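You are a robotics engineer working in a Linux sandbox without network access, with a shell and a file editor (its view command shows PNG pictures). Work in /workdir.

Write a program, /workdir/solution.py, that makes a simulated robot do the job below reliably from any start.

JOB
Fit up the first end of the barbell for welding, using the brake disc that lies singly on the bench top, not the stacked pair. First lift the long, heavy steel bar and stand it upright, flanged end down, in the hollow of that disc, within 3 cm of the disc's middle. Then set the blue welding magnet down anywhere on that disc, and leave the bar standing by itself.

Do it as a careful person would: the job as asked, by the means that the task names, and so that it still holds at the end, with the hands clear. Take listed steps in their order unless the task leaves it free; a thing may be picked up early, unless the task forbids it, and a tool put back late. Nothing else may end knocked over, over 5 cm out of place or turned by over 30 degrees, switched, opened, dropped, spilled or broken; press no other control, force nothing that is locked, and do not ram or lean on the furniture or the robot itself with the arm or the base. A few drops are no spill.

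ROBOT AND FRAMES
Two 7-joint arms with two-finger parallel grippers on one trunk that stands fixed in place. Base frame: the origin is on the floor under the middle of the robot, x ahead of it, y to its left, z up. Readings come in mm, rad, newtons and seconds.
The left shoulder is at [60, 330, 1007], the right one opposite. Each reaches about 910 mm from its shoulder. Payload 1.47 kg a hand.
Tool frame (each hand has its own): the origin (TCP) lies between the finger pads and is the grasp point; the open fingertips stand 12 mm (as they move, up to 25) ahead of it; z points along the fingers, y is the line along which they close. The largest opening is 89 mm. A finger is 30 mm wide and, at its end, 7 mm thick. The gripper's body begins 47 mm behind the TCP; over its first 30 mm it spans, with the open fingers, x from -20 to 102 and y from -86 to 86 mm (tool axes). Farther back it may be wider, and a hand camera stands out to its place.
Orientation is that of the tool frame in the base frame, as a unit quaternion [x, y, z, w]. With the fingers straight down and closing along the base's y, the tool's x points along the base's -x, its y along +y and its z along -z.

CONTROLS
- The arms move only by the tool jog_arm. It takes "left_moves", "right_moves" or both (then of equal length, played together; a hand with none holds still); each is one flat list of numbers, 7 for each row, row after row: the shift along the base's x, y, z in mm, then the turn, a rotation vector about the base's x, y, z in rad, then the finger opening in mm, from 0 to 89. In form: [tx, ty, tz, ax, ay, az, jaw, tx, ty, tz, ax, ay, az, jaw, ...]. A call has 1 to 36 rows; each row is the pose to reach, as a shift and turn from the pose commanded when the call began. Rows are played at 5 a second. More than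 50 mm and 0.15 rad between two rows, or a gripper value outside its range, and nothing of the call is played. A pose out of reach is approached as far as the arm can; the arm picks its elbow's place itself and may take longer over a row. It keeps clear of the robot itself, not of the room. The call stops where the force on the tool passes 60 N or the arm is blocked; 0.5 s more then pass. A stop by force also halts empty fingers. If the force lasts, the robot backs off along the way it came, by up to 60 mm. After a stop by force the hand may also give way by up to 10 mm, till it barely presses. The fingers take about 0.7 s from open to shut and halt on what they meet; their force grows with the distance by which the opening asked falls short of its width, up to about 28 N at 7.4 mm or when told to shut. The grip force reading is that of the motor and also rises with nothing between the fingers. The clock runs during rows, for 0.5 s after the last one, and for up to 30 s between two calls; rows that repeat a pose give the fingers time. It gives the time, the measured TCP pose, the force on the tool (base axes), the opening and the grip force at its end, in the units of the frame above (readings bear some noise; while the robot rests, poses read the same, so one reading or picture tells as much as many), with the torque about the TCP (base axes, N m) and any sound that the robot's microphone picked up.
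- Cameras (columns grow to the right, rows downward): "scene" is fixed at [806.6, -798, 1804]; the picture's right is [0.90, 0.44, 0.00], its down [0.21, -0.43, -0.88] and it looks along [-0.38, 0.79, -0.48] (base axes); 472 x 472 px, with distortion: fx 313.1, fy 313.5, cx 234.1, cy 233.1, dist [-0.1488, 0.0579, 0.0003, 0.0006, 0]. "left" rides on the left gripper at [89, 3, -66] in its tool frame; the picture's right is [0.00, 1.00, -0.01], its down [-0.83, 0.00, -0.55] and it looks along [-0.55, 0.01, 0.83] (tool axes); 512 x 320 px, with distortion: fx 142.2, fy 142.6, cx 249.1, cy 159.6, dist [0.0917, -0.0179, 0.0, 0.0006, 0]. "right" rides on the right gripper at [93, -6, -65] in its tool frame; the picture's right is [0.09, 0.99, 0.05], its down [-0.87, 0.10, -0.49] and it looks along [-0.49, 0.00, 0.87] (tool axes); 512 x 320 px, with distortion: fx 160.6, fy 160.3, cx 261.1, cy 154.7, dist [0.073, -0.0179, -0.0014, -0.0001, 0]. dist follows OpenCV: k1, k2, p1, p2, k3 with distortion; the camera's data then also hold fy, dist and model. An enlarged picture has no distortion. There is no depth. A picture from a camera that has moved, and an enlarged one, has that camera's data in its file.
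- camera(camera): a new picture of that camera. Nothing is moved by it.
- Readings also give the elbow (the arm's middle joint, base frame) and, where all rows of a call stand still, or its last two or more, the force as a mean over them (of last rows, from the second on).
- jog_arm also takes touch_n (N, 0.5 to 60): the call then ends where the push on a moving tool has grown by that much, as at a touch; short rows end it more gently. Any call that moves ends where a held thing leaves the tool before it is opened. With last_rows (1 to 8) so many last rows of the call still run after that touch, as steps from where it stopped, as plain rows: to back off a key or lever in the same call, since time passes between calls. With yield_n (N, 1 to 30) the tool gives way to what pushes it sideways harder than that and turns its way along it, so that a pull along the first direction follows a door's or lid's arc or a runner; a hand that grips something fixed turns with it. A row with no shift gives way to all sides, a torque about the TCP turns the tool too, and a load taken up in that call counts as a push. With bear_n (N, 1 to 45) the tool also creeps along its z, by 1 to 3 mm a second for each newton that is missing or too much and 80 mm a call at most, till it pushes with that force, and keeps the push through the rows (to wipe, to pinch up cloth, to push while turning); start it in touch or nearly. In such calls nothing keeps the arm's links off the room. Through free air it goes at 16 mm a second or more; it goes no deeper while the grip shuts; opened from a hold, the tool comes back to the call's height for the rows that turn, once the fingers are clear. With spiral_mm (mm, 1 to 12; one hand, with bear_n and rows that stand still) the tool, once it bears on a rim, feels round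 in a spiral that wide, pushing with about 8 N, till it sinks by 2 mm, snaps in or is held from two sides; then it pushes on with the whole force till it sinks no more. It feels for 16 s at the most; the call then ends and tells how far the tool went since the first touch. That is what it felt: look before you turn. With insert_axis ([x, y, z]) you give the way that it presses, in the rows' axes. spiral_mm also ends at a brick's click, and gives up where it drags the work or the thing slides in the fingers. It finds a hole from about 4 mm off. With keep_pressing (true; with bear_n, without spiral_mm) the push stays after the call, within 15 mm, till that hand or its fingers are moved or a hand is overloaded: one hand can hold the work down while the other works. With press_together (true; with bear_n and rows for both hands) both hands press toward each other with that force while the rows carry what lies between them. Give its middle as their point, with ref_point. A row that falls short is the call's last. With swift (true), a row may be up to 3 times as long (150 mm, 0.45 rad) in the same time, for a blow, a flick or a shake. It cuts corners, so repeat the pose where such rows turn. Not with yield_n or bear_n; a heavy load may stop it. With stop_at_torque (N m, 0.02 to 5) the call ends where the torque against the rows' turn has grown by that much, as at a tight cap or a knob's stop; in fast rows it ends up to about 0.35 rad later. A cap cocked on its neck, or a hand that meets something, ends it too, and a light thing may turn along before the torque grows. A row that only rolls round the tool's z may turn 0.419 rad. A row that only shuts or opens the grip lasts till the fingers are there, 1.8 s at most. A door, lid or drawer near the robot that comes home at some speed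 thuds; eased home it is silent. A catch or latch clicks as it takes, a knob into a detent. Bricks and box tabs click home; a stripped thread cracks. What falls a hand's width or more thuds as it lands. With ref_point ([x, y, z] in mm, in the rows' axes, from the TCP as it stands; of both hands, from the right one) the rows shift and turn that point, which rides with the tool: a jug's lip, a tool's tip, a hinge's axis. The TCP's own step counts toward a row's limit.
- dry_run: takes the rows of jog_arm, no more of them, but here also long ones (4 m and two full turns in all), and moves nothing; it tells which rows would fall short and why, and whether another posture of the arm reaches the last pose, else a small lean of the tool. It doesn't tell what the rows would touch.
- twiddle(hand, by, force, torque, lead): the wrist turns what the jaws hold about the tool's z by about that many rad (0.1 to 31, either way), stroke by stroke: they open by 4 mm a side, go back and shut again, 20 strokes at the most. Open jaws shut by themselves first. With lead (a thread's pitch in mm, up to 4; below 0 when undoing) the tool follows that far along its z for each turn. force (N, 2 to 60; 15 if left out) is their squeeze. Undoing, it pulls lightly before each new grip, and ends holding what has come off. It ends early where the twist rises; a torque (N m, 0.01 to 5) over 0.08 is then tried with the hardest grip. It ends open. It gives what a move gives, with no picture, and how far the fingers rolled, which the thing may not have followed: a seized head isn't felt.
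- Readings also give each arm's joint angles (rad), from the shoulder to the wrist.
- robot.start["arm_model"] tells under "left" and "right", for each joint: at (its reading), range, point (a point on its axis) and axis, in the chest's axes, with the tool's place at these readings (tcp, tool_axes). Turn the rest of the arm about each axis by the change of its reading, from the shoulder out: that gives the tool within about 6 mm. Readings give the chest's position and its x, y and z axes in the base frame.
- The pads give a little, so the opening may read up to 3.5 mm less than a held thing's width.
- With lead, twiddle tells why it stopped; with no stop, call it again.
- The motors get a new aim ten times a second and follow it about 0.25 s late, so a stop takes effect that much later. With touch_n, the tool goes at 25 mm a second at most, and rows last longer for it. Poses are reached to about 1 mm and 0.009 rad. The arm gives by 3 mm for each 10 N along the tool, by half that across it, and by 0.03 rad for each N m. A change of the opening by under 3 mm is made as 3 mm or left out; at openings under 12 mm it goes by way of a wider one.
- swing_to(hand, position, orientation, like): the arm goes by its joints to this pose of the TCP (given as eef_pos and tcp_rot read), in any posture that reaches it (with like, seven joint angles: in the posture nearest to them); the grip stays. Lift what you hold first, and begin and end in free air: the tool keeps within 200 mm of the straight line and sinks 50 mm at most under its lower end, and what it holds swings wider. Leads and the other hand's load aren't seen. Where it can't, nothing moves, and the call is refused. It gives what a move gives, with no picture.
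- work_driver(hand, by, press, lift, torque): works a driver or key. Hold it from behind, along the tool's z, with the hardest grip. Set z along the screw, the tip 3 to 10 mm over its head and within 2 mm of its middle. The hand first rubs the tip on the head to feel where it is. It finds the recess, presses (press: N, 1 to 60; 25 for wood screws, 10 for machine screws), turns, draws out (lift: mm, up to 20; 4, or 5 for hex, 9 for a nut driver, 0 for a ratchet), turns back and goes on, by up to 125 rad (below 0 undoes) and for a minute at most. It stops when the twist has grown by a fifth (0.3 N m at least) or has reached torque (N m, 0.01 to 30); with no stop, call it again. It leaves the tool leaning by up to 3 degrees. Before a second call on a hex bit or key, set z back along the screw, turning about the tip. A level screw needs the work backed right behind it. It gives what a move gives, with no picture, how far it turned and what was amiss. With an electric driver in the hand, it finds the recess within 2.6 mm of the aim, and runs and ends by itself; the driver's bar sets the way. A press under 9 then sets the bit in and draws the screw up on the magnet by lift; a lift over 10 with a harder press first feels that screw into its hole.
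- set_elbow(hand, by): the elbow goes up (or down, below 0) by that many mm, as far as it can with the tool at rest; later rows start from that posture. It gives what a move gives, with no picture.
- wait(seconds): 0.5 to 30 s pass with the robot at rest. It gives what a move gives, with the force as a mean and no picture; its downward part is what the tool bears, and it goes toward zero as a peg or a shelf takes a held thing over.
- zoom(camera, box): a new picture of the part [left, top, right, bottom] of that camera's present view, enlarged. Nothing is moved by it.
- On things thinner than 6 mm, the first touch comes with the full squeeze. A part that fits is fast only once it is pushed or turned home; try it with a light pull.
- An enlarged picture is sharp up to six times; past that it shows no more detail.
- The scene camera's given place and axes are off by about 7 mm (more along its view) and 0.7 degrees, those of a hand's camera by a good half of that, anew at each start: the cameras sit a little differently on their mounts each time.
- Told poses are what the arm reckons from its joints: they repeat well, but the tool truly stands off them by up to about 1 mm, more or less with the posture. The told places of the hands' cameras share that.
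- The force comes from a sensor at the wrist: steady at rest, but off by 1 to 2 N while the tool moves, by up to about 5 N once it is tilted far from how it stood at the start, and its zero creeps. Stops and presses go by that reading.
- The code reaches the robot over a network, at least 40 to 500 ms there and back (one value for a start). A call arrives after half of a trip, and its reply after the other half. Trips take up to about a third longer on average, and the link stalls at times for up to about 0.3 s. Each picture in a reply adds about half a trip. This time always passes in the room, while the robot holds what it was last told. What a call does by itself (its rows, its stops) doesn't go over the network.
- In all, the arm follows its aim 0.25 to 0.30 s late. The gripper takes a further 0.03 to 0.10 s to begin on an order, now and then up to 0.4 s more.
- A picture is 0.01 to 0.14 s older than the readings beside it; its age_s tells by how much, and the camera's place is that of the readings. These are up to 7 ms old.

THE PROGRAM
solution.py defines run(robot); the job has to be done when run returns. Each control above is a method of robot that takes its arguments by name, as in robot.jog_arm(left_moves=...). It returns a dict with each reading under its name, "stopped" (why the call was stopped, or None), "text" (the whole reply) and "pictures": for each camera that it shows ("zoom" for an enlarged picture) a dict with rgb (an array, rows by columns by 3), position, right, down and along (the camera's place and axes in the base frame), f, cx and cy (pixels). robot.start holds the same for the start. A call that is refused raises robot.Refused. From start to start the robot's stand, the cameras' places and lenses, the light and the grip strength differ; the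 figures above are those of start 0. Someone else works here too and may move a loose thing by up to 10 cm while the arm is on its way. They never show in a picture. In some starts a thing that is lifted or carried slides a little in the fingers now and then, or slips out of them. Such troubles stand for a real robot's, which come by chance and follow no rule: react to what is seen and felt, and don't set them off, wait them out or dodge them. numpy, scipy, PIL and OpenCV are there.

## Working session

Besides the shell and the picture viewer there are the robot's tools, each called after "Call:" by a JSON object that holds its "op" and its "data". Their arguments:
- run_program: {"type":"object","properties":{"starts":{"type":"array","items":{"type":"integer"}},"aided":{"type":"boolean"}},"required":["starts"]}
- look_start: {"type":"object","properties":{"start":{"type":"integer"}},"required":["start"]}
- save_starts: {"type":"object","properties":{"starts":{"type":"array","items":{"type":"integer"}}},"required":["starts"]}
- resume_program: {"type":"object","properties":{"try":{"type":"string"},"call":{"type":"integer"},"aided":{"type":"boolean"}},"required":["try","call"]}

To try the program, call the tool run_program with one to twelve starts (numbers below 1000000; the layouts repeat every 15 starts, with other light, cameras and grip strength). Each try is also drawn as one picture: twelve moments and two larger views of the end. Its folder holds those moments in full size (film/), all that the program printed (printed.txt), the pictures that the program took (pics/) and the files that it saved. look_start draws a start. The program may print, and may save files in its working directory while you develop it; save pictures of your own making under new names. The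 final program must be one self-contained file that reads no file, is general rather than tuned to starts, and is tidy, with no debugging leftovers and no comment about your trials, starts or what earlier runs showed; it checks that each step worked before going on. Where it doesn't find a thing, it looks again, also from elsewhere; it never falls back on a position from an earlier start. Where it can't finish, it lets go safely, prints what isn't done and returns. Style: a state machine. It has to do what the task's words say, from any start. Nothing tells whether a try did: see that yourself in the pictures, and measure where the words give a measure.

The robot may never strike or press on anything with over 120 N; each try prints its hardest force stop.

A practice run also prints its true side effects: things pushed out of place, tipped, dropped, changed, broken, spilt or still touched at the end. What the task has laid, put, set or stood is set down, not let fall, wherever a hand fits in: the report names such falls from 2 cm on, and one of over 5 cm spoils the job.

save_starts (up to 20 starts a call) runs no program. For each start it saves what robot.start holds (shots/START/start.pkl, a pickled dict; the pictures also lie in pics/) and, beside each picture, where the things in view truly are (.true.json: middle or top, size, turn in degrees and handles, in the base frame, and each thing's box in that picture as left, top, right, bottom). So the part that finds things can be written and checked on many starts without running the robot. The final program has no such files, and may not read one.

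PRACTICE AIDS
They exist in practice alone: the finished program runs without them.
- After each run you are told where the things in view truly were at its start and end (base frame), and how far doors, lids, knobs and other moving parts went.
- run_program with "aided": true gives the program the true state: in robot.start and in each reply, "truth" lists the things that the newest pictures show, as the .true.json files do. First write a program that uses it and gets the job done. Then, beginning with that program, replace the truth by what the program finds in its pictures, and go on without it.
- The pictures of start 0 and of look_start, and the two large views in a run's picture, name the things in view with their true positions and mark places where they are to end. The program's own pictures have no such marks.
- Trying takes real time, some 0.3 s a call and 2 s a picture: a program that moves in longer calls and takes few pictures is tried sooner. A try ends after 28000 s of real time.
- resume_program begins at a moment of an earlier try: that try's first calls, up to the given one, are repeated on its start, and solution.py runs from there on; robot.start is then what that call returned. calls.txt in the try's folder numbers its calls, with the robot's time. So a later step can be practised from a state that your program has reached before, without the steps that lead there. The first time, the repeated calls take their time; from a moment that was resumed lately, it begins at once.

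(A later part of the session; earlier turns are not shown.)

```bash
cd /workdir && cat dev/lg.sh dev/build.sh && wc -l dev/src/* && cat dev/src/60_job*
```

```text
#!/bin/bash
# lg.sh RUN FROM_STATE NLINES
awk "/== $2/{p=1} p" runs/$1/log.txt | grep -v "^[0-9]* pic\|dry every" | sed 's/stopped in row[^)]*)//; s/jog_a //' | cut -c1-${4:-170} | head -${3:-40}
#!/bin/bash
cd /workdir; cat dev/src/*.py > solution.py; [ "$1" = final ] || cat dev/devlog.py >> solution.py; python -c "import ast;ast.parse(open('/workdir/solution.py').read())"; wc -l solution.py
  146 dev/src/10_geometry.py
  112 dev/src/20_view.py
  324 dev/src/30_things.py
  193 dev/src/40_world.py
  170 dev/src/50_body.py
  611 dev/src/60_job.py
 1556 total


# ------------------------------------------------------------------ the job

class State(enum.Enum):
    """Steps of the job; each is done by the method of Job that its value names."""

    SURVEY = "survey"
    FREE_DISC = "free_disc"
    MAKE_ROOM = "make_room"
    RETURN_DISC = "return_disc"
    PLAN_HOLDS = "plan_holds"
    REACH_BAR = "reach_bar"
    GRIP_BAR = "grip_bar"
    LIFT_BAR = "lift_bar"
    CARRY_BAR = "carry_bar"
    LOWER_BAR = "lower_bar"
    PLUMB_BAR = "plumb_bar"
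    CHECK_SEAT = "check_seat"
    CENTRE_BAR = "centre_bar"
    RELEASE_BAR = "release_bar"
    FIND_MAGNET = "find_magnet"
    REACH_MAGNET = "reach_magnet"
    GRIP_MAGNET = "grip_magnet"
    PLACE_MAGNET = "place_magnet"
    INSPECT = "inspect"
    DONE = None


Hold = collections.namedtuple("Hold", "z pitch depth")     # depth: how far the TCP lies past the bar's axis


class Job:
    VISITS = 16         # to one state, before the job is given up
    STAND_OFF = 160     # distance from the bar at which a hand begins and ends its straight approach
    CLEARANCE = 35      # of the carried bar's foot above the disc's rim
    PLUMB = 0.005       # lean in rad up to which the bar counts as upright
    ROCK = 0.03         # lean at which it stands on one point of its flange's edge
    CENTRED = 1.5       # distance from the disc's middle up to which the flange bears all round the disc's bore
    TOLERANCE = 30      # the same, as the job allows it

    def __init__(self, robot):
        self.world = World()
        self.body = Body(robot, self.world)
        self.visits = collections.Counter()
        self.views = []         # those of the survey
        self.propped = None     # the disc as it first lay, if that was on its neighbour's edge
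        self.berth = None       # where it is to lie instead
        self.holds = {}         # where each hand takes the bar, the upper hand first
        self.holding = []       # hands that are shut on the bar
        self.anchors = {}       # where its axis passes through each of them, in the tool frame
        self.weight = 0.0       # of the bar
        self.miss = None        # way from its foot to the disc's middle, as last seen
        self.picker = None      # hand that is down at the magnet
        self.pick_height = 0.0  # of its TCP when it shut
        self.undone = ["stand the bar in the disc", "set the magnet on the disc"]

    def run(self):
        state = State.SURVEY
        try:
            while state is not State.DONE:
                self.visits[state] += 1
                if self.visits[state] > self.VISITS:
                    raise Trouble(f"step {state.name} keeps failing")
                state = getattr(self, state.value)()
        except (Trouble, self.body.robot.Refused) as trouble:
            print(f"Stopped, as {trouble}. Not done: {'; '.join(self.undone) or 'the last check'}.")
            self.let_go()

    def let_go(self):
        """Put down whatever is held."""
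        try:
            if self.holding:
                self.lower_bar()
                self.plumb_bar()
                self.release_bar()
            if self.picker:
                self._put_magnet_down()
        except (Trouble, self.body.robot.Refused) as trouble:
            print(f"The hands stay where they are, as {trouble}.")

    # -- looking round

    def survey(self):
        body, world = self.body, self.world
        if not self.views:
            self.views = [body.view(*entry) for entry in body.readings["pictures"].items()]
            body.jog({hand: body.toward(hand, arm.around(arm.outward(body.position(hand)), 200, arm.shoulder[2] + 340))
                      for hand, arm in body.arms.items()})
            self.views += body.look(*HANDS)
            world.find_all(self.views)
        for inward, pitch in ((0.25, 0.45), (-0.45, 0.45), (0.6, 0.2), (0.0, 0.9)):
            for hand, side in zip(HANDS, (-1, 1)):
                body.travel(hand, body.drawn_in(hand, side * inward, pitch), body.drawn_in(hand, 0.0, 0.9))
            views = body.look(*HANDS, "scene")
            self.views += views
            for name in ("bar", "disc", "magnet"):
                if getattr(world, name):
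                    world.track(name, views)
            missing = world.find_all(self.views[-9:])
            if not missing:
                return State.FREE_DISC if span(world.disc.lean) > Disc.PROPPED / 2 else State.PLAN_HOLDS
        raise Trouble(f"the {' and the '.join(missing)} cannot be found")

    def _search(self, name, place, find):
        """What find makes of new views, taken from ever more sides of place till it finds something."""
        body = self.body
        views = body.look(*HANDS, "scene")
        found = find(views)
        for hand in sorted(HANDS, key=lambda hand: span(place - body.arms[hand].shoulder)):
            if not found:
                body.park(other(hand))
                body.watch(hand, place)
                views += body.look(*HANDS, "scene")
                found = find(views)
        if not found:
            raise Trouble(f"the {name} cannot be found")
        return found

    # -- a hand that points down

    def _room_above(self, hand, point, yaw):
        """Room for the arm while its fingers come straight down on point."""
        postures = [self.body.arms[hand].posture(point + height * UP, DOWNWARD, yaw) for height in (15, 100)]
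        return min(-np.inf if joints is None else self.body.room(hand, joints) for joints in postures)

    def _hover(self, hand, point, yaw):
        arm = self.body.arms[hand]
        self.body.travel(hand, *(arm.posture(point + height * UP, DOWNWARD, yaw) for height in (220, 160, 100)))
        self.picker = hand

    def _withdraw(self):
        body, hand = self.body, self.picker
        body.jog({hand: body.toward(hand, at_height(body.position(hand), self.world.bench + 150))}, step=12)
        away = heading(bearing(body.position(hand) - self.world.bar.place))
        body.shift([hand], 70 * away + 50 * UP)
        body.grip([hand], OPEN)
        self.picker = None

    # -- a disc that is propped on its neighbour's edge, so that nothing could stand in it

    def _push(self, hand, ahead, distance):
        """Push what the fingers touch by that distance, however much the arm gives; then take the load off."""
        body = self.body
        contact, sent, gone = body.position(hand), 0.0, 0.0
        while gone < distance - 2 and sent < gone + 35 and np.linalg.norm(body.force(hand)) < 45:
            stride = min(distance - gone, 6)
            if not body.shift([hand], stride * ahead, step=2):
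                break
            sent, gone = sent + stride, (body.position(hand) - contact) @ ahead
        body.shift([hand], (gone - sent - 6) * ahead, step=4)

    def _shove(self, start, slack, way):
        """Put shut fingers down at start, tips foremost, feel for what lies about slack ahead and push it by way."""
        body, ahead, rake = self.body, heading(bearing(way)), 0.17
        start = at_height(start, self.world.bench + 20)
        wrist_end = start + way + (slack - 250 * rake) * ahead
        room, hand, yaw = max((min(self._room_above(hand, point, yaw) for point in (start, wrist_end)), hand, yaw)
                              for hand in HANDS for yaw in bearing(way) + np.array([-0.5, 0.5]) * np.pi)
        if room < 25:
            raise Trouble("neither hand can level the disc")
        self._hover(hand, start, yaw)
        body.grip([hand], 0)
        axes = turn(rake * np.cross(ahead, UP)) @ tool_axes(yaw, DOWNWARD)
        body.jog({hand: body.toward(hand, start + 90 * UP, axes)}, step=15)
        body.shift([hand], -105 * UP, step=2.5, touch_n=4)
        if body.position(hand)[2] < start[2] + 35:
            body.shift([hand], 6 * UP, step=4)
            body.tare([hand])
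            body.shift([hand], (slack + 20) * ahead, step=2, touch_n=4)
            self._push(hand, ahead, span(way))
        self._withdraw()
        body.park(hand)

    def _disc_near(self, place):
        return self._search("disc", place, lambda views: self.world.find_disc(views, place, 100))

    def _slide_disc(self, goal, tolerance):
        """Push the disc toward goal by the wall of its hollow; true if it lay there already."""
        disc = self.world.disc
        way = at_height(goal - disc.place, 0)
        if span(way) > tolerance:
            self._shove(disc.place + 0.2 * disc.radius * heading(bearing(way)), 35, way)
            self.world.replace("disc", self._disc_near(disc.place + way / 2))
        return span(way) <= tolerance

    def free_disc(self):
        """Draw the disc off its neighbour, till the fingers fit between the two."""
        first = self.propped = self.propped or self.world.disc
        goal = first.place + 0.8 * first.radius * heading(bearing(first.lean))
        return State.MAKE_ROOM if self._slide_disc(goal, 18) else State.FREE_DISC

    def make_room(self):
        """Push the neighbour off by its share of their overlap, so that both can end near where they lay."""
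        first = self.propped
        neighbour = self._disc_near(first.place - 1.8 * first.radius * heading(bearing(first.lean)))
        apart, needed = heading(bearing(neighbour.place - first.place)), self.world.disc.radius + neighbour.radius
        if self.berth is None:
            self.berth = first.place - 0.4 * (needed - span(neighbour.place - first.place)) * apart
        lack = needed - span(neighbour.place - self.berth)
        if lack < 3:
            return State.RETURN_DISC
        self._shove((self.world.disc.place + neighbour.place) / 2 + 2 * apart, 12, (lack + 2) * apart)
        return State.MAKE_ROOM

    def return_disc(self):
        return State.PLAN_HOLDS if self._slide_disc(self.berth, 9) else State.RETURN_DISC

    # -- the bar

    @property
    def upper(self):
        return next(iter(self.holds))

    def _lift(self):
        return self.world.disc.place[2] - self.world.bench + self.CLEARANCE

    def _overlap(self):
        """How far the bar's flange comes over or under the disc's outer edge, with a margin."""
        return (1 + Disc.FLANGE) * self.world.disc.radius + 6 - span(self.world.off_centre())

    def _anchor(self):
        for hand in self.holding:
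            tcp = self.body.position(hand)
            self.anchors[hand] = (self.world.bar.axis_at(tcp[2]) - tcp) @ self.body.axes(hand)

    def _felt(self):
        """Way from the held bar's foot to the disc's middle, and its lean, as the hands' places tell them."""
        top, *low = (self.body.position(hand) + self.body.axes(hand) @ self.anchors[hand] for hand in self.holding)
        axis = top - low[0] if low else UP
        foot = cut_plane(top, axis, self.world.bench * UP)
        return at_height(self.world.disc.place - foot, 0), at_height(axis, 0) / axis[2]

    def _gauge(self, views, doubt):
        """Measure the bar's axis, wherever it passes between the upper hand's fingers; true if that worked."""
        tcp, ahead = self.body.position(self.upper), self.body.ahead(self.upper)
        depths = sorted((-13, -2, 9, 20, 30), key=lambda depth: abs(depth - self.holds[self.upper].depth))
        return any(self.world.gauge_bar(views, tcp - depth * ahead, doubt) for depth in depths)

    def plan_holds(self):
        """Choose where to take the bar.

        Two hands pinch it with their pads, as near level as may be. Where only one can reach, it
        wraps its fingers round the bar, against the palm, so that the bar cannot swivel.
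        """
        body, world = self.body, self.world
        pitches = np.linspace(0, -0.5, 21)
        floors, tops = {}, {}
        for hand, arm in body.arms.items():
            near, far = sorted(span(thing.place - arm.shoulder) for thing in (world.bar, world.disc))
            floors[hand] = max(arm.heights(near - self.STAND_OFF, 0.0)[0], world.bench + 340)
            tops[hand] = np.array([arm.heights(far, pitch)[1] for pitch in pitches]) - self._lift() - 20
        lower, upper = sorted(HANDS, key=lambda hand: floors[hand] + max(tops[hand]))
        world.measure_bar(self.views)
        high = min(max(tops[upper]), floors[lower] + 260, world.bench + world.bar_length - 120)
        low = min(tops[lower][0], floors[lower], high - 210)
        alone = min(floors[upper] + 80, tops[upper][0] - 30)
        if low > world.bench + 200:
            pitch = pitches[np.argmax(tops[upper] >= high)]
            self.holds = {upper: Hold(high, pitch, -3), lower: Hold(low, 0.0, -3)}
        elif alone > world.bench + 250:
            if len(self.holds) != 1:
                print(f"The {lower} hand cannot reach: the {upper} one bears the bar alone, over its rated payload.")
            self.holds = {upper: Hold(alone, 0.0, PALM - world.bar.radius - 4)}
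        else:
            raise Trouble("the bar or the disc is out of reach")

        body.watch(lower, world.disc.place)
        views = body.look(lower, "scene")
        moved = [world.track(name, views) or 0 for name in ("disc", "bar")]
        world.track("magnet", views)
        return State.PLAN_HOLDS if max(moved) > 20 else State.REACH_BAR

    def _hold_pose(self, hand, gap=None):
        """Pose of the hand at its hold on the bar, or with that gap from its TCP to the bar's axis."""
        hold = self.holds[hand]
        point = self.world.bar.axis_at(hold.z)
        outward = self.body.arms[hand].outward(point)
        return point + (hold.depth if gap is None else -gap) * heading(outward), tool_axes(outward, hold.pitch)

    def _back_off(self, hands, distance=STAND_OFF):
        self.body.jog({hand: np.append(-distance * self.body.ahead(hand), np.zeros(3)) for hand in hands}, step=15)

    def reach_bar(self):
        body, world = self.body, self.world
        hands = [hand for hand in self.holds if hand not in self.holding]
        for hand in reversed(hands):
            body.travel(hand, body.arms[hand].posture(self._hold_pose(hand, self.STAND_OFF)[0], self.holds[hand].pitch))
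        gaps = (self.STAND_OFF, 95, 45, None)
        for gap, closer in zip(gaps, gaps[1:]):
            views = body.look(*HANDS)
            moved = world.track("bar", views)
            if moved is None:
                moved = world.track("bar", views + body.look("scene"))
            if not self.holding and (moved is None or moved > 15):
                self._back_off(hands, self.STAND_OFF - gap)
< truncated lines 310-322 >
...+ 6 for hand in hands):
            body.grip(hands, OPEN)
            self._back_off(hands)
            return State.REACH_BAR
        self.holding = list(self.holds)
        return State.LIFT_BAR

    def _hangs(self):
        """Whether the hands bear the whole bar."""
        load = self.body.load(*self.holding)
        self.weight = max(self.weight, load)
        return load > max(8, 0.75 * self.weight)

    def _renew_upper_hold(self):
        """If the bar has slid through the upper hand, loosen that and run it down the bar again."""
        body, upper = self.body, self.upper
        slid = body.position(upper)[2] - self.holds[upper].z
        if len(self.holding) > 1 and slid > 15:
            slack, move = 10, body.toward(upper, *self._hold_pose(upper))
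        elif slid > 40:
            slack, move = 4, body.toward(upper, body.position(upper) - slid * UP)
        else:
            return
        body.grip([upper], body.width(upper) + slack)
        body.jog({upper: move}, step=6)
        body.grip([upper], 0)

    def lift_bar(self):
        """Ease the foot off its support, draw it clear of the disc's edge if it stood beside that, and lift."""
        body, world = self.body, self.world
        way = world.off_centre()
        on_disc = span(way) < world.disc.radius + 6
        self._renew_upper_hold()
        self._anchor()
        world.bar_raised, self.weight = self._lift(), 0.0
        ease = 8 + 8 / len(self.holding)
        body.shift(self.holding, ease * UP, step=3, pause=2)
        if self._hangs() and not on_disc and self._overlap() > 0:
            body.shift(self.holding, -(self._overlap() + 15) * way / span(way), step=3)
        lifted = body.shift(self.holding, ((self.CLEARANCE if on_disc else self._lift()) - 12) * UP, step=6, pause=3)
        return State.CARRY_BAR if self._hangs() and lifted else State.LOWER_BAR

    def _carry_moves(self, shift, tilt=0 * UP):
        """Moves that shift and tilt the bar, turn it along with the arms and even out their loads."""
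        body, hands = self.body, self.holding
        pivot, share = body.position(self.upper), body.load(*hands) / len(hands)
        yaw = np.mean([wrap(body.arms[hand].outward(pivot + shift) - body.arms[hand].outward(pivot)) for hand in hands])
        return {hand: np.append(shift + np.cross(tilt, body.position(hand) - pivot) + 0.12 * (share - body.load(hand)) * UP,
                                tilt + yaw * UP) for hand in hands}

    def _take_aim(self):
        """Look at the disc again and at whether the hanging bar has shifted in the hands; set it plumb."""
        body, world = self.body, self.world
        views = body.look(*HANDS, "scene")
        world.track("disc", views)
        if len(self.holding) > 1 and self._gauge(views, Bar.HELD) and span(world.off_centre() - self._felt()[0]) > 8:
            self._anchor()
        lean = self._felt()[1]
        if span(lean) > self.PLUMB:
            body.jog(self._carry_moves(0 * UP, np.cross(lean, UP)), step=1, pause=3)

    def _caught(self, ahead):
        """Whether a lasting moment on the hands tells that something holds the foot back."""
        body = self.body
        for seconds in (0.5, 0.7, 0.9, 0.6):
            pivot = body.position(self.upper) + body.axes(self.upper) @ self.anchors[self.upper]
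            moment = sum(body.torque(hand) + np.cross(body.position(hand) - pivot, body.force(hand)) / 1000
                         for hand in self.holding)
            if moment @ np.cross(UP, ahead) < 0.25 + 0.25 * len(self.holding):
                return False
            body.rest(seconds)
        return True

    def carry_bar(self):
        """Take the bar over the disc's middle; if it slides till its foot meets something, stop early."""
        body = self.body
        stride, touch = (60, 6) if len(self.holding) > 1 else (20, 30)
        for short in (60, 0):
            self._take_aim()
            for count in range(40):
                way = self._felt()[0]
                if span(way) < short + 6 / len(self.holding):
                    break
                if count == 0 and not body.reaches(self._carry_moves(way)):
                    return State.LOWER_BAR
                ahead = way / span(way)
                if not body.jog(self._carry_moves(ahead * min(stride, span(way) - short)), step=5, pause=3, touch_n=touch):
                    body.rest()
                if not self._hangs():
                    return State.LOWER_BAR
                if self._caught(ahead):
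                    body.jog(self._carry_moves(-30 * ahead), step=5, pause=3)
                    return State.LOWER_BAR
        return State.LOWER_BAR

    def lower_bar(self):
        """Set the foot down on whatever is under it."""
        body, touched = self.body, False
        for _ in range(40):
            above = body.position(self.upper)[2] - self.holds[self.upper].z
            if body.load(*self.holding) < 3.5:
                self.world.bar_raised = 0.0
                return State.PLUMB_BAR
            if above < -80:
                break
            if touched or not self._hangs():
                touched = not body.jog(self._carry_moves(-1.3 * UP), pause=3)
            else:
                depth, step = (above - 18, 4) if above > 25 else (30, 1.5)
                touched = not body.jog(self._carry_moves(-depth * UP), step=step, touch_n=6)
                body.rest()
        raise Trouble("the bar finds no footing")

    def plumb_bar(self):
        """With the upper hand alone on the bar, look at how it stands and bring its top over its foot."""
        body, world, upper = self.body, self.world, self.upper
        if len(self.holding) > 1:
            body.grip([other(upper)], OPEN)
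            self.holding = [upper]
            self._back_off([other(upper)])
        world.replace("bar", world.bar.renewed([*body.position(upper), 0, 0, 0], Bar.HELD))
        body.watch(other(upper), world.bar.axis_at(world.bench + 60))
        for attempt in range(7):
            views = body.look(*HANDS, "scene")
            if attempt == 0:
                world.track("disc", views)
            if not self._gauge(views, Bar.HELD):
                body.watch(other(upper), world.bar.axis_at(world.bench + 130 + 70 * attempt))
            elif span(world.bar.lean) > self.PLUMB * (1 + attempt / 4):
                body.pivot(upper, world.bar.axis_at(world.bench), np.cross(world.bar.lean, UP))
                body.rest()
                self.lower_bar()
            else:
                return State.CHECK_SEAT
        raise Trouble("the bar cannot be set plumb")

    def check_seat(self):
        """Look closely at where the foot stands and decide how to go on."""
        body, world = self.body, self.world
        if self._overlap() < 0:
            return State.RELEASE_BAR
        if span(world.off_centre()) > (Disc.FLOOR - Disc.FLANGE) * world.disc.radius:
            return State.REACH_BAR if len(self.holds) > 1 else State.LIFT_BAR
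        outline = np.vstack([Disc.circle(world.disc.state, 0.9, 16, depth) for depth in (0, 45)])
        self.miss = world.off_centre([body.close_up(view, outline) for view in body.look(other(self.upper), "scene")])
        centred = span(self.miss) < self.CENTRED * 1.3 ** self.visits[State.CENTRE_BAR]
        return State.RELEASE_BAR if centred else State.CENTRE_BAR

    def centre_bar(self):
        """Walk the standing bar to the middle in two steps: rock it onto its flange's edge, turn it, rock it back."""
        world, miss = self.world, self.miss
        foot, flange = world.bar.axis_at(world.bench), Disc.FLANGE * world.disc.radius
        for side, start in ((1, foot), (-1, foot + miss / 2)):
            aside = side * np.cross(UP, miss) / span(miss)
            tilt, twist = self.ROCK * np.cross(UP, aside), side * span(miss) / (2 * flange) * UP
            for rotation in (tilt, twist, -turn(twist) @ tilt):
                if not self.body.pivot(self.upper, start + flange * aside, rotation):
                    return State.LOWER_BAR
        return State.LOWER_BAR

    def release_bar(self):
        body, world, upper = self.body, self.world, self.upper
        body.grip([upper], 2 * world.bar.radius + 12, pause=5)
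        body.grip([upper], OPEN)
        body.shift([upper], -self.holds[upper].depth * body.ahead(upper), step=6, pause=3)
        seen = self._gauge(body.look(*HANDS, "scene"), Bar.LEANING)
        if not seen or span(world.bar.lean) > 5 * self.PLUMB:
            body.grip([upper], 0)
            if body.width(upper) > world.bar.radius:
                return State.PLUMB_BAR
            self.holding = []
            raise Trouble("the bar did not stay standing")
        self.holding = []
        self._back_off([upper])
        body.park(upper)
        if span(world.off_centre()) > self.TOLERANCE - 5:
            return State.PLAN_HOLDS
        self.undone = self.undone[-1:]
        return State.FIND_MAGNET

    # -- the magnet

    def _magnet_on_disc(self):
        magnet, disc = self.world.magnet, self.world.disc
        return span(magnet.place - disc.place) < disc.radius and abs(magnet.bottom - disc.place[2]) < 20

    def find_magnet(self):
        """Find the magnet again, wherever it has got to."""
        world = self.world
        self._search("magnet", world.magnet.place,
                     lambda views: world.track("magnet", views, reach=40) is not None or world.find_magnet(views))
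        return State.INSPECT if self._magnet_on_disc() else State.REACH_MAGNET

    def _seat(self, side):
        """Middle of the disc's flat ring on that side."""
        disc = self.world.disc
        return disc.place + heading(side) * disc.radius * (1 + Disc.HOLLOW) / 2

    def _best_seat(self, hand, start, yaw):
        """Cost, side of the disc and tool yaw for setting down what the hand holds at start with that yaw."""
        choices = [(np.inf, None, None)]
        arm, nearest = self.body.arms[hand], bearing(start - self.world.disc.place)
        for side, askew in itertools.product(nearest + np.linspace(-1.2, 1.2, 9), (0, 0.4, -0.4)):
            seat, twist = self._seat(side), wrap(side + askew - yaw)
            roll = wrap(yaw - arm.outward(start)) + twist + wrap(arm.outward(start) - arm.outward(seat))
            room = self._room_above(hand, seat, yaw + twist) if abs(roll) < 3.1 else 0
            if room > 15:
                choices.append((span(seat - start) + 60 * abs(twist) - 6 * min(room, 30), side, yaw + twist))
        return min(choices, key=lambda choice: choice[0])

    def _pick_pose(self, yaw, height):
        """Pose above the magnet that closes from its back to its tip, turned as little as may be from yaw."""
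        magnet = self.world.magnet
        yaw += wrap(2 * (magnet.state[3] + np.pi / 2 - yaw)) / 2
        return at_height(magnet.place, magnet.bottom + height), tool_axes(yaw, DOWNWARD)

    def reach_magnet(self):
        body, world = self.body, self.world
        for hand in HANDS:
            body.park(hand)
        place, tip = world.magnet.place, world.magnet.state[3]
        choices = [(self._best_seat(hand, place, yaw)[0] + span(place - body.arms[hand].shoulder) / 2, hand, yaw)
                   for hand in HANDS for yaw in (tip + np.pi / 2, tip - np.pi / 2) if self._room_above(hand, place, yaw) > 15]
        cost, hand, yaw = min(choices, default=(np.inf, None, None))
        if cost == np.inf:
            raise Trouble("neither hand can take the magnet to the disc")
        self._hover(hand, place, yaw)
        for height in (110, 50, 32):
            views = body.look(hand)
            moved = world.track("magnet", views)
            if moved is None or moved > 20:
                self._leave_magnet()
                return State.FIND_MAGNET
            if not body.jog({hand: body.toward(hand, *self._pick_pose(yaw, height))}, step=10, touch_n=6):
                self._leave_magnet()
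                return State.FIND_MAGNET
        return State.GRIP_MAGNET

    def _leave_magnet(self):
        self.body.grip([self.picker], OPEN)
        self._withdraw()

    def _holds_magnet(self):
        return abs(self.body.width(self.picker) - self.world.magnet.state[4]) < 9

    def grip_magnet(self):
        """Touch the bench beside the magnet, rise by what the fingers lengthen as they shut, and shut them."""
        body, hand = self.body, self.picker
        touched = not body.shift([hand], -36 * UP, step=2, touch_n=4)
        if touched and body.position(hand)[2] < self.world.magnet.bottom + 22:
            body.shift([hand], 10 * UP, step=5)
            self.pick_height = body.position(hand)[2]
            body.tare([hand])
            body.grip([hand], 0, pause=1)
            body.shift([hand], 10 * UP, step=3, pause=3)
            if self._holds_magnet():
                return State.PLACE_MAGNET
        self._leave_magnet()
        return State.FIND_MAGNET

    def place_magnet(self):
        body, world, hand = self.body, self.world, self.picker
        world.track("disc", body.look(hand, "scene"))
        start, yaw = body.position(hand), bearing(body.axes(hand)[:, 0])
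        cost, side, new_yaw = self._best_seat(hand, start, yaw)
        if cost == np.inf:
            raise Trouble("there is no room for the hand beside the bar")
        rise = world.disc.place[2] - world.magnet.bottom
        over = at_height(self._seat(side), self.pick_height + rise + 14)
        carried = (body.jog({hand: body.toward(hand, at_height(start, over[2]))}, step=10) and self._holds_magnet()
                   and body.jog({hand: body.toward(hand, over, tool_axes(new_yaw, DOWNWARD))}, step=12)
                   and self._holds_magnet())
        self._put_magnet_down()
        if carried:
            top, tip = world.magnet.place[2] + rise, world.magnet.state[3] + new_yaw - yaw
            world.replace("magnet", world.magnet.renewed([*at_height(over, top), tip, 0], [20, 20, 5, 0.5, 0]))
        return State.FIND_MAGNET

    def _put_magnet_down(self):
        """Lower the magnet till it touches, let go and lift the hand."""
        if self._holds_magnet():
            self.body.shift([self.picker], -90 * UP, step=1.2, touch_n=3)
        self._leave_magnet()

    # -- the result

    def inspect(self):
        body, world = self.body, self.world
        self.undone = []
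        for hand in HANDS:
            body.park(hand)
        views = body.look(*HANDS, "scene")
        world.track("disc", views)
        standing = world.track("bar", views) is not None and span(world.bar.lean) < 5 * self.PLUMB
        if not standing or span(world.off_centre()) > self.TOLERANCE:
            self.undone = ["leave the bar standing in the disc"]
            raise Trouble("the bar is no longer seen in its place")
        print(f"Done: the bar stands {span(world.off_centre()):.0f} mm from the disc's middle, the magnet lies on the disc.")
        return State.DONE


def run(robot):
    Job(robot).run()
```

```bash
cd /workdir && ls runs | tail -15 && bash dev/lg.sh 041_start164 release_bar 40 220
```

```text
039_start171
039_start36
039_start6
041_start162
041_start164
041_start165
041_start166
041_start167
041_start168
041_start169
041_start170
041_start177
041_start179
041_start201
041_start6
== release_bar pic 82
164 202s |l 520 635 1426 F -1.3 -1.0 2.5 T -0.05 0.02 0.02 w42.0 felt -2.3 -1.1 lean 0.0 0.0 bar(496 616 1573 1006 0 0) 
165 203s |l 520 634 1425 F -1.2 -0.9 1.4 T -0.06 0.04 0.04 w88.8 felt -2.5 -0.9 lean 0.0 0.0  
166 206s |l 499 619 1417 F 0.6 -0.1 0.1 T -0.02 -0.01 0.05 w88.8 felt 19.0 14.1 lean 0.0 0.0 bar(727 718 1504 991 0 31) 
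    gauge_bar p85 False  bar[/3] 495.8 617.7 1424.9 15.2 0.1 0.0 c21 0s
    gauge_bar p85 False  bar[/3] 495.8 617.7 1424.9 15.2 0.1 0.0 c21 0s
    gauge_bar p85 False  bar[/3] 495.8 617.7 1424.9 15.2 0.1 0.0 c21 0s
    gauge_bar p85 False  bar[/3] 495.8 617.7 1424.9 15.2 0.1 0.0 c21 0s
    gauge_bar p85 False  bar[/3] 495.8 617.7 1424.9 15.2 0.1 0.0 c21 0s
170 210s |l 498 620 1417 F 0.6 -0.1 0.1 T -0.03 -0.02 0.05 w0.0 felt 19.1 14.0 lean 0.0 0.0  
```

```bash
cd /workdir && bash dev/lg.sh 041_start164 plumb_bar 120 200; cat dev/devlog.py
```

```text
== plumb_bar pic 22
73 124s |r 364 323 1296 F -2.0 0.4 -2.5 T 0.31 -0.22 -0.28 w88.8 felt 9.9 1.7 lean 0.0 0.0  
    track p25 0.1  disc[rs/16] 494.2 616.1 1045.7 134.1 0.0 0.0 c19 0s
    gauge_bar p25 False  bar[/0] 507.1 631.1 1425.0 15.2 0.0 0.0 c19 0s
    gauge_bar p25 False  bar[/0] 507.1 631.1 1425.0 15.2 0.0 0.0 c19 0s
    gauge_bar p25 False  bar[/0] 507.1 631.1 1425.0 15.2 0.0 0.0 c19 0s
    gauge_bar p25 False  bar[/0] 507.1 631.1 1425.0 15.2 0.0 0.0 c19 0s
    gauge_bar p25 False  bar[/0] 507.1 631.1 1425.0 15.2 0.0 0.0 c19 0s
77 127s |r 364 322 1296 F -1.3 0.0 -2.7 T 0.32 -0.18 -0.21 w88.8 felt 10.0 1.6 lean 0.0 0.0  
    gauge_bar p28 False  bar[/0] 507.1 631.1 1425.0 15.2 -0.0 -0.0 c19 1s
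    gauge_bar p28 False  bar[/0] 507.1 631.1 1425.0 15.2 -0.0 -0.0 c19 0s
    gauge_bar p28 False  bar[/0] 507.1 631.1 1425.0 15.2 -0.0 -0.0 c19 0s
    gauge_bar p28 False  bar[/0] 507.1 631.1 1425.0 15.2 -0.0 -0.0 c19 0s
    gauge_bar p28 False  bar[/0] 507.1 631.1 1425.0 15.2 -0.0 -0.0 c19 0s
81 130s |r 364 324 1296 F -2.1 0.3 -3.6 T 0.46 -0.21 -0.32 w88.8 felt 9.8 1.7 lean 0.0 0.0  
    gauge_bar p31 False  bar[/0] 507.1 631.1 1425.0 15.2 -0.0 -0.0 c19 0s
    gauge_bar p31 False  bar[/0] 507.1 631.1 1425.0 15.2 -0.0 0.0 c19 1s
    gauge_bar p31 False  bar[/0] 507.1 631.1 1425.0 15.2 -0.0 -0.0 c19 0s
    gauge_bar p31 False  bar[/0] 507.1 631.1 1425.0 15.2 -0.0 -0.0 c19 0s
    gauge_bar p31 False  bar[/0] 507.1 631.1 1425.0 15.2 -0.0 -0.0 c19 0s
85 133s |r 364 322 1296 F -2.0 0.0 -4.4 T 0.54 -0.21 -0.27 w88.8 felt 9.9 1.8 lean 0.0 0.0  
    gauge_bar p34 False  bar[/0] 507.1 631.1 1425.0 15.2 -0.0 -0.0 c19 0s
    gauge_bar p34 False  bar[/0] 507.1 631.1 1425.0 15.2 -0.0 -0.0 c19 0s
    gauge_bar p34 False  bar[/0] 507.1 631.1 1425.0 15.2 -0.0 -0.0 c19 0s
    gauge_bar p34 False  bar[/0] 507.1 631.1 1425.0 15.2 -0.0 -0.0 c19 0s
    gauge_bar p34 False  bar[/0] 507.1 631.1 1425.0 15.2 -0.0 -0.0 c19 0s
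89 136s |r 363 323 1296 F -2.1 0.3 -5.4 T 0.63 -0.19 -0.27 w88.8 felt 9.9 1.7 lean 0.0 0.0  
    gauge_bar p37 True  bar[lrs/3] 482.2 614.2 1424.9 15.2 0.7 -0.0 c20 1s
93 138s |l 503 631 1425 F 0.8 -1.5 1.0 T 0.27 -0.29 0.05 w23.1 felt 14.8 2.1 lean 0.0 0.0 bar(477 615 1573 1006 0 0) 
94 wait 139s |l 502 632 1425 F 0.9 -1.1 -0.1 T 0.21 -0.28 0.05 w23.1 felt 15.0 1.8 lean 0.0 0.0  
== lower_bar pic 37
    gauge_bar p40 True  bar[lrs/3] 477.6 614.5 1425.1 15.2 0.1 0.1 c20 1s
== check_seat pic 40
    SEAT [16.   0.5] coarse [17.4  2.8] true [18.  0.]
== centre_bar pic 44
102 143s |l 501 645 1426 F -0.8 -0.7 1.4 T -0.03 0.25 0.03 w22.8 felt 16.8 -11.8 lean 0.0 0.0 bar(475 633 1574 1006 0 2) 
103 146s |l 502 649 1426 F 2.0 -0.7 -0.3 T 0.43 -0.59 0.08 w23.1 felt 11.2 -11.7 lean 0.0 0.0 bar(479 632 1574 1006 0 2) 
104 147s |l 505 637 1425 F 2.2 0.3 -0.5 T 0.70 -0.88 -0.03 w23.1 felt 8.1 0.5 lean 0.0 0.0 bar(484 616 1573 1006 0 0) 
105 149s |l 506 626 1426 F 1.3 1.9 0.8 T -0.03 -0.07 0.03 w23.1 felt 7.9 12.0 lean 0.0 0.0 bar(483 600 1574 1006 0 1) 
106 151s |l 516 621 1426 F 0.6 2.1 -0.4 T 0.32 -0.19 -0.03 w23.1 felt 1.3 12.2 lean 0.0 0.0 bar(489 601 1574 1006 0 1) 
107 153s |l 518 632 1425 F -0.6 -1.6 1.1 T -0.22 0.32 0.06 w23.1 felt -1.0 1.5 lean 0.0 0.0 bar(493 615 1573 1006 0 0) 
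== lower_bar pic 44
== plumb_bar pic 44
108 154s |r 366 322 1296 F -1.7 0.8 -3.7 T 0.50 -0.22 -0.29 w88.8 felt -1.0 0.6 lean 0.0 0.0 bar(492 616 1573 1006 0 0) 
109 156s |r 370 320 1296 F -1.7 0.9 -2.6 T 0.31 -0.21 -0.29 w88.8 felt -1.0 0.6 lean 0.0 0.0  
    track p47 0.1  disc[rs/18] 494.3 616.2 1045.6 134.1 0.0 0.0 c20 0s
    gauge_bar p47 False  bar[/0] 518.4 631.9 1425.1 15.2 0.0 -0.0 c20 1s
    gauge_bar p47 False  bar[/0] 518.4 631.9 1425.1 15.2 0.0 -0.0 c20 1s
    gauge_bar p47 False  bar[/0] 518.4 631.9 1425.1 15.2 0.0 0.0 c20 0s
    gauge_bar p47 False  bar[/0] 518.4 631.9 1425.1 15.2 0.0 0.0 c20 0s
    gauge_bar p47 False  bar[/0] 518.4 631.9 1425.1 15.2 0.0 0.0 c20 0s
113 159s |r 370 320 1296 F -1.9 1.0 -3.0 T 0.36 -0.20 -0.31 w88.8 felt -1.0 0.7 lean 0.0 0.0  
    gauge_bar p50 False  bar[/0] 518.4 631.9 1425.1 15.2 -0.0 -0.0 c20 1s
    gauge_bar p50 False  bar[/0] 518.4 631.9 1425.1 15.2 -0.0 0.0 c20 0s
    gauge_bar p50 False  bar[/0] 518.4 631.9 1425.1 15.2 0.0 0.0 c20 0s
    gauge_bar p50 False  bar[/0] 518.4 631.9 1425.1 15.2 0.0 0.0 c20 0s
    gauge_bar p50 False  bar[/0] 518.4 631.9 1425.1 15.2 0.0 0.0 c20 0s
117 162s |r 369 320 1297 F -2.2 0.7 -3.7 T 0.48 -0.21 -0.34 w88.8 felt -1.0 0.7 lean 0.0 0.0  
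    gauge_bar p53 False  bar[/0] 518.4 631.9 1425.1 15.2 -0.0 -0.0 c20 1s
    gauge_bar p53 False  bar[/0] 518.4 631.9 1425.1 15.2 -0.0 -0.0 c20 0s
    gauge_bar p53 False  bar[/0] 518.4 631.9 1425.1 15.2 -0.0 -0.0 c20 1s
    gauge_bar p53 False  bar[/0] 518.4 631.9 1425.1 15.2 0.0 -0.0 c20 0s
    gauge_bar p53 False  bar[/0] 518.4 631.9 1425.1 15.2 -0.0 -0.0 c20 0s
121 166s |r 370 320 1295 F -2.1 0.5 -4.4 T 0.56 -0.19 -0.32 w88.8 felt -1.1 0.7 lean 0.0 0.0  
    gauge_bar p56 False  bar[/0] 518.4 631.9 1425.1 15.2 -0.0 -0.0 c20 1s
    gauge_bar p56 False  bar[/0] 518.4 631.9 1425.1 15.2 -0.0 0.0 c20 0s
    gauge_bar p56 False  bar[/0] 518.4 631.9 1425.1 15.2 -0.0 0.0 c20 0s
    gauge_bar p56 False  bar[/0] 518.4 631.9 1425.1 15.2 -0.0 0.0 c20 0s
    gauge_bar p56 False  bar[/0] 518.4 631.9 1425.1 15.2 -0.0 0.0 c20 0s
125 170s |r 370 320 1295 F -2.5 0.7 -4.7 T 0.58 -0.12 -0.36 w88.8 felt -1.1 0.7 lean 0.0 0.0 bar(493 616 1573 1006 0 0) 
    gauge_bar p59 True  bar[lrs/3] 493.4 615.1 1424.9 15.2 0.0 0.0 c21 1s
== check_seat pic 59
    SEAT [2. 2.] coarse [1.3 1.9] true [ 2. -1.]
== centre_bar pic 63
133 173s |l 510 642 1426 F 1.3 -1.2 2.0 T 0.04 -0.14 0.09 w23.1 felt 7.8 -8.2 lean 0.0 0.0 bar(481 629 1574 1006 0 2) 
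134 174s |l 510 643 1426 F 1.8 -0.3 0.9 T 0.12 -0.32 0.01 w23.1 felt 7.3 -8.7 lean 0.0 0.0  
135 176s |l 518 634 1425 F 0.6 -1.3 1.6 T -0.18 0.16 0.07 w23.1 felt -1.2 0.7 lean 0.0 0.0 bar(493 617 1573 1006 0 0) 
136 177s |l 528 626 1425 F 0.1 1.6 0.3 T 0.25 -0.25 -0.01 w23.1 felt -11.4 8.9 lean 0.0 0.0 bar(506 606 1574 1006 0 2) 
137 178s |l 529 626 1426 F 0.1 0.7 -0.4 T 0.05 -0.30 0.05 w23.1 felt -11.5 7.6 lean 0.0 0.0 bar(506 607 1574 1006 0 1) 
138 180s |l 521 634 1425 F 0.4 -1.3 -1.3 T 0.15 -0.30 0.05 w23.1 felt -3.2 -0.4 lean 0.0 0.0 bar(495 618 1573 1006 0 0) 
== lower_bar pic 63
== plumb_bar pic 63
139 181s |r 370 320 1296 F -2.3 0.5 -3.6 T 0.46 -0.19 -0.35 w88.8 felt -3.2 -1.6 lean 0.0 0.0  
140 183s |r 371 320 1296 F -2.2 0.8 -2.4 T 0.28 -0.21 -0.36 w88.8 felt -3.2 -1.7 lean 0.0 0.0 bar(495 619 1573 1006 0 0) 
    track p66 0.1  disc[rs/20] 494.4 616.3 1045.4 134.1 0.0 0.0 c20 0s
    gauge_bar p66 False  bar[/0] 520.7 633.9 1425.1 15.2 0.0 -0.0 c20 1s
    gauge_bar p66 False  bar[/0] 520.7 633.9 1425.1 15.2 -0.0 -0.0 c20 1s
    gauge_bar p66 False  bar[/0] 520.7 633.9 1425.1 15.2 0.0 0.0 c20 0s
    gauge_bar p66 False  bar[/0] 520.7 633.9 1425.1 15.2 0.0 0.0 c20 0s
    gauge_bar p66 False  bar[/0] 520.7 633.9 1425.1 15.2 0.0 0.0 c20 0s
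144 187s |r 370 319 1296 F -2.3 0.8 -3.0 T 0.37 -0.21 -0.37 w88.8 felt -3.0 -1.6 lean 0.0 0.0  
    gauge_bar p69 False  bar[/0] 520.7 633.9 1425.1 15.2 0.0 0.0 c20 0s
    gauge_bar p69 False  bar[/0] 520.7 633.9 1425.1 15.2 0.0 0.0 c20 0s
    gauge_bar p69 False  bar[/0] 520.7 633.9 1425.1 15.2 0.0 0.0 c20 0s
    gauge_bar p69 False  bar[/0] 520.7 633.9 1425.1 15.2 0.0 0.0 c20 0s
    gauge_bar p69 False  bar[/0] 520.7 633.9 1425.1 15.2 0.0 0.0 c20 0s
148 190s |r 371 320 1295 F -2.0 0.9 -3.6 T 0.47 -0.21 -0.34 w88.8 felt -3.1 -1.6 lean 0.0 0.0  
    gauge_bar p72 False  bar[/0] 520.7 633.9 1425.1 15.2 0.0 0.0 c20 0s
    gauge_bar p72 False  bar[/0] 520.7 633.9 1425.1 15.2 0.0 0.0 c20 0s
    gauge_bar p72 False  bar[/0] 520.7 633.9 1425.1 15.2 0.0 0.0 c20 0s
    gauge_bar p72 False  bar[/0] 520.7 633.9 1425.1 15.2 0.0 0.0 c20 0s
    gauge_bar p72 False  bar[/0] 520.7 633.9 1425.1 15.2 0.0 0.0 c20 0s
152 193s |r 371 320 1297 F -2.6 0.8 -3.9 T 0.52 -0.15 -0.41 w88.8 felt -3.0 -1.6 lean 0.0 0.0 bar(495 618 1573 1006 0 0) 
    gauge_bar p75 False  bar[/0] 520.7 633.9 1425.1 15.2 -0.0 0.0 c20 1s
    gauge_bar p75 False  bar[/0] 520.7 633.9 1425.1 15.2 -0.0 -0.0 c20 1s
    gauge_bar p75 False  bar[/0] 520.7 633.9 1425.1 15.2 0.0 -0.0 c20 1s
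    gauge_bar p75 False  bar[/0] 520.7 633.9 1425.1 15.2 0.0 -0.0 c20 0s
    gauge_bar p75 False  bar[/0] 520.7 633.9 1425.1 15.2 -0.0 0.0 c20 0s
156 197s |r 370 320 1295 F -2.4 0.3 -4.6 T 0.57 -0.12 -0.32 w88.8 felt -3.0 -1.5 lean 0.0 0.0 bar(495 618 1573 1006 0 0) 
    gauge_bar p78 True  bar[lrs/3] 495.8 617.7 1424.9 15.2 0.1 0.0 c21 1s
== check_seat pic 78
    SEAT [-0.5  0. ] coarse [-0.7 -0.5] true [ 0. -4.]
== release_bar pic 82
164 202s |l 520 635 1426 F -1.3 -1.0 2.5 T -0.05 0.02 0.02 w42.0 felt -2.3 -1.1 lean 0.0 0.0 bar(496 616 1573 1006 0 0) 
165 203s |l 520 634 1425 F -1.2 -0.9 1.4 T -0.06 0.04 0.04 w88.8 felt -2.5 -0.9 lean 0.0 0.0  
166 206s |l 499 619 1417 F 0.6 -0.1 0.1 T -0.02 -0.01 0.05 w88.8 felt 19.0 14.1 lean 0.0 0.0 bar(727 718 1504 991 0 31) 
    gauge_bar p85 False  bar[/3] 495.8 617.7 1424.9 15.2 0.1 0.0 c21 0s
    gauge_bar p85 False  bar[/3] 495.8 617.7 1424.9 15.2 0.1 0.0 c21 0s
    gauge_bar p85 False  bar[/3] 495.8 617.7 1424.9 15.2 0.1 0.0 c21 0s
    gauge_bar p85 False  bar[/3] 495.8 617.7 1424.9 15.2 0.1 0.0 c21 0s


# ---- development logging (not part of the final program)
import pickle as _pk, time as _tm
np.set_printoptions(precision=1,suppress=True,linewidth=200)
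class _Spy:
    def __init__(s,r):
        s.r=r; s.start=r.start; s.Refused=r.Refused; s.f=open('log.txt','w'); s.T={}; s.was={}; s.n=0; s.k=0; s.last=r.start; s.state='start'; s.note(r.start); s.job=None
        _pk.dump(r.start,open('start.pkl','wb'))
    def log(s,*a): print(*a,file=s.f,flush=True)
    def note(s,o):
        for t in o.get('truth',[]):
            if t['name']=='brake disc' and 'rusty disc hub' in s.T and np.hypot(*(np.array(t['centre'])-s.T['rusty disc hub']['top'])[:2])>120: s.T['disc2']=t; continue
            s.T[t['name']]=t
        now={}
        for k,n in(('bar','steel barbell bar'),('mag','welding magnet'),('disc','brake disc'),('disc2','disc2')):
            if n in s.T: t=s.T[n]; now[k]=(*t['centre'],t['foot_top_z'][0],t['yaw'] if k!='bar' else 0,t['tilt'])
        d={k:v for k,v in now.items() if v!=s.was.get(k)}; s.was=now
        return ' '.join(k+'('+' '.join(f'{x:.0f}' for x in v)+')' for k,v in d.items())
    def __getattr__(s,name):
        def call(**k):
            s.k+=1
            try: o=getattr(s.r,name)(**k)
            except s.Refused as e: s.log(s.k,name,'REFUSED',e); raise
            tr=s.note(o); f=lambda v,n=1:' '.join(f'{x:.{n}f}' for x in v)
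            if name in('camera','zoom'):
                s.n+=1; c=k['camera']
                _pk.dump(dict(pic=list(o['pictures'].values())[0],cam=c,T=dict(s.T),last={a:b for a,b in s.last.items() if a!='pictures'}),open(f'p{s.n:03d}_{s.state}_{c}.pkl','wb'))
                if tr: s.log(s.k,'pic',tr)
                return o
            extra=' '.join(x for x in o['text'].split('\n') if not x.startswith(('left_','right_','time','chest','left joints','right joints'))).replace('the force on the tool changed by as much as was asked','TOUCH').split('; the commanded pose now')[0][:150]
            if name=='dry_run': s.log(s.k,'dry',extra); return o
            s.last=o; hs=[h for h in HANDS if h+'_moves' in k or k.get('hand')==h] or (s.job.holding or ([s.job.picker] if s.job.picker else list(s.job.holds)))
            line=f"{s.k} {name[:5]} {o['time']:.0f}s"
            for h in hs:
                t=s.job.body.tares.get(h,(0,0))
                line+=f" |{h[0]} {f(o[h+'_eef_pos'],0)}"
                if name=='swing_to': line+=' q '+f(o[h+'_joint angles'])
                else: line+=f" F {f(np.array(o[h+'_ft_force'])-t[0])} T {f(np.array(o[h+'_torque'])-t[1],2)} w{o[h+'_width']}"
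            if s.job.holding and len(s.job.holding)==len(s.job.holds) and all(h in s.job.anchors for h in s.job.holding):
                keep=s.job.body.readings; s.job.body.readings=o; a,b=s.job._felt(); s.job.body.readings=keep; line+=f" felt {f(a[:2])} lean {f(b[:2]*57.3)}"
            s.log(line,tr,extra); return o
        return call
def run(robot):
    spy=_Spy(robot); job=Job(spy); spy.job=job; w=job.world; seq=[]
    def wrapstate(n):
        m=getattr(job,n)
        def g():
            spy.state=n; seq.append(n); spy.log('==',n,'pic',spy.n); r=m()
            if n=='plan_holds': spy.log(job.holds,'len',w.bar_length,'bench',w.bench)
            return r
        setattr(job,n,g)
    for st in State:
        if st.value: wrapstate(st.value)
    def wrapw(n):
        m=getattr(w,n)
        def g(*a,**k):
            t=_tm.time(); r=m(*a,**k); names=[a[0]] if n=='track' else ['bar'] if n=='gauge_bar' else ['magnet'] if n=='find_magnet' else ['bar','disc','magnet']
            V=a[1] if n=='track' else a[0]; o=''
            for x in names:
                th=getattr(w,x)
                if th: o+=f" {x}[{''.join(q.view.camera[0] for q in th.sightings if q.view in V)}/{len(th.sightings)}] "+' '.join(f'{v:.1f}' for v in th.state*([1,1,1,57.3,1] if x=='magnet' else [1,1,1,1,57.3,57.3]))
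            spy.log('   ',n,f'p{spy.n}',round(float(r),1) if isinstance(r,float) else r,o,f'c{w.cost:.0f} {_tm.time()-t:.0f}s'); return r
        setattr(w,n,g)
    for n in('track','gauge_bar','find_all','find_magnet'): wrapw(n)
    fd=w.find_disc
    def fdl(*a):
        t=_tm.time(); r=fd(*a); spy.log('    find_disc',f'p{spy.n}',r and (r.state*[1,1,1,1,57.3,57.3],''.join(q.view.camera[0] for q in r.sightings)),f'{_tm.time()-t:.0f}s'); return r
    w.find_disc=fdl
    oc=w.off_centre
    def off(views=()):
        r=oc(views)
        if views:
            t=(np.array(spy.T['rusty disc hub']['top'])-spy.T['steel barbell bar']['centre'])[:2] if spy.T else ''
            spy.log('    SEAT',r[:2],'coarse',oc()[:2],'true',t); seq.append('('+'_'.join(f'{span(r):.1f}'+'c'*int((r==oc()).all()))+'_)')
        return r
    w.off_centre=off
    try: job.run()
    finally: print(' '.join(''.join(p[:2] for p in n.split('_')) for n in seq))
```

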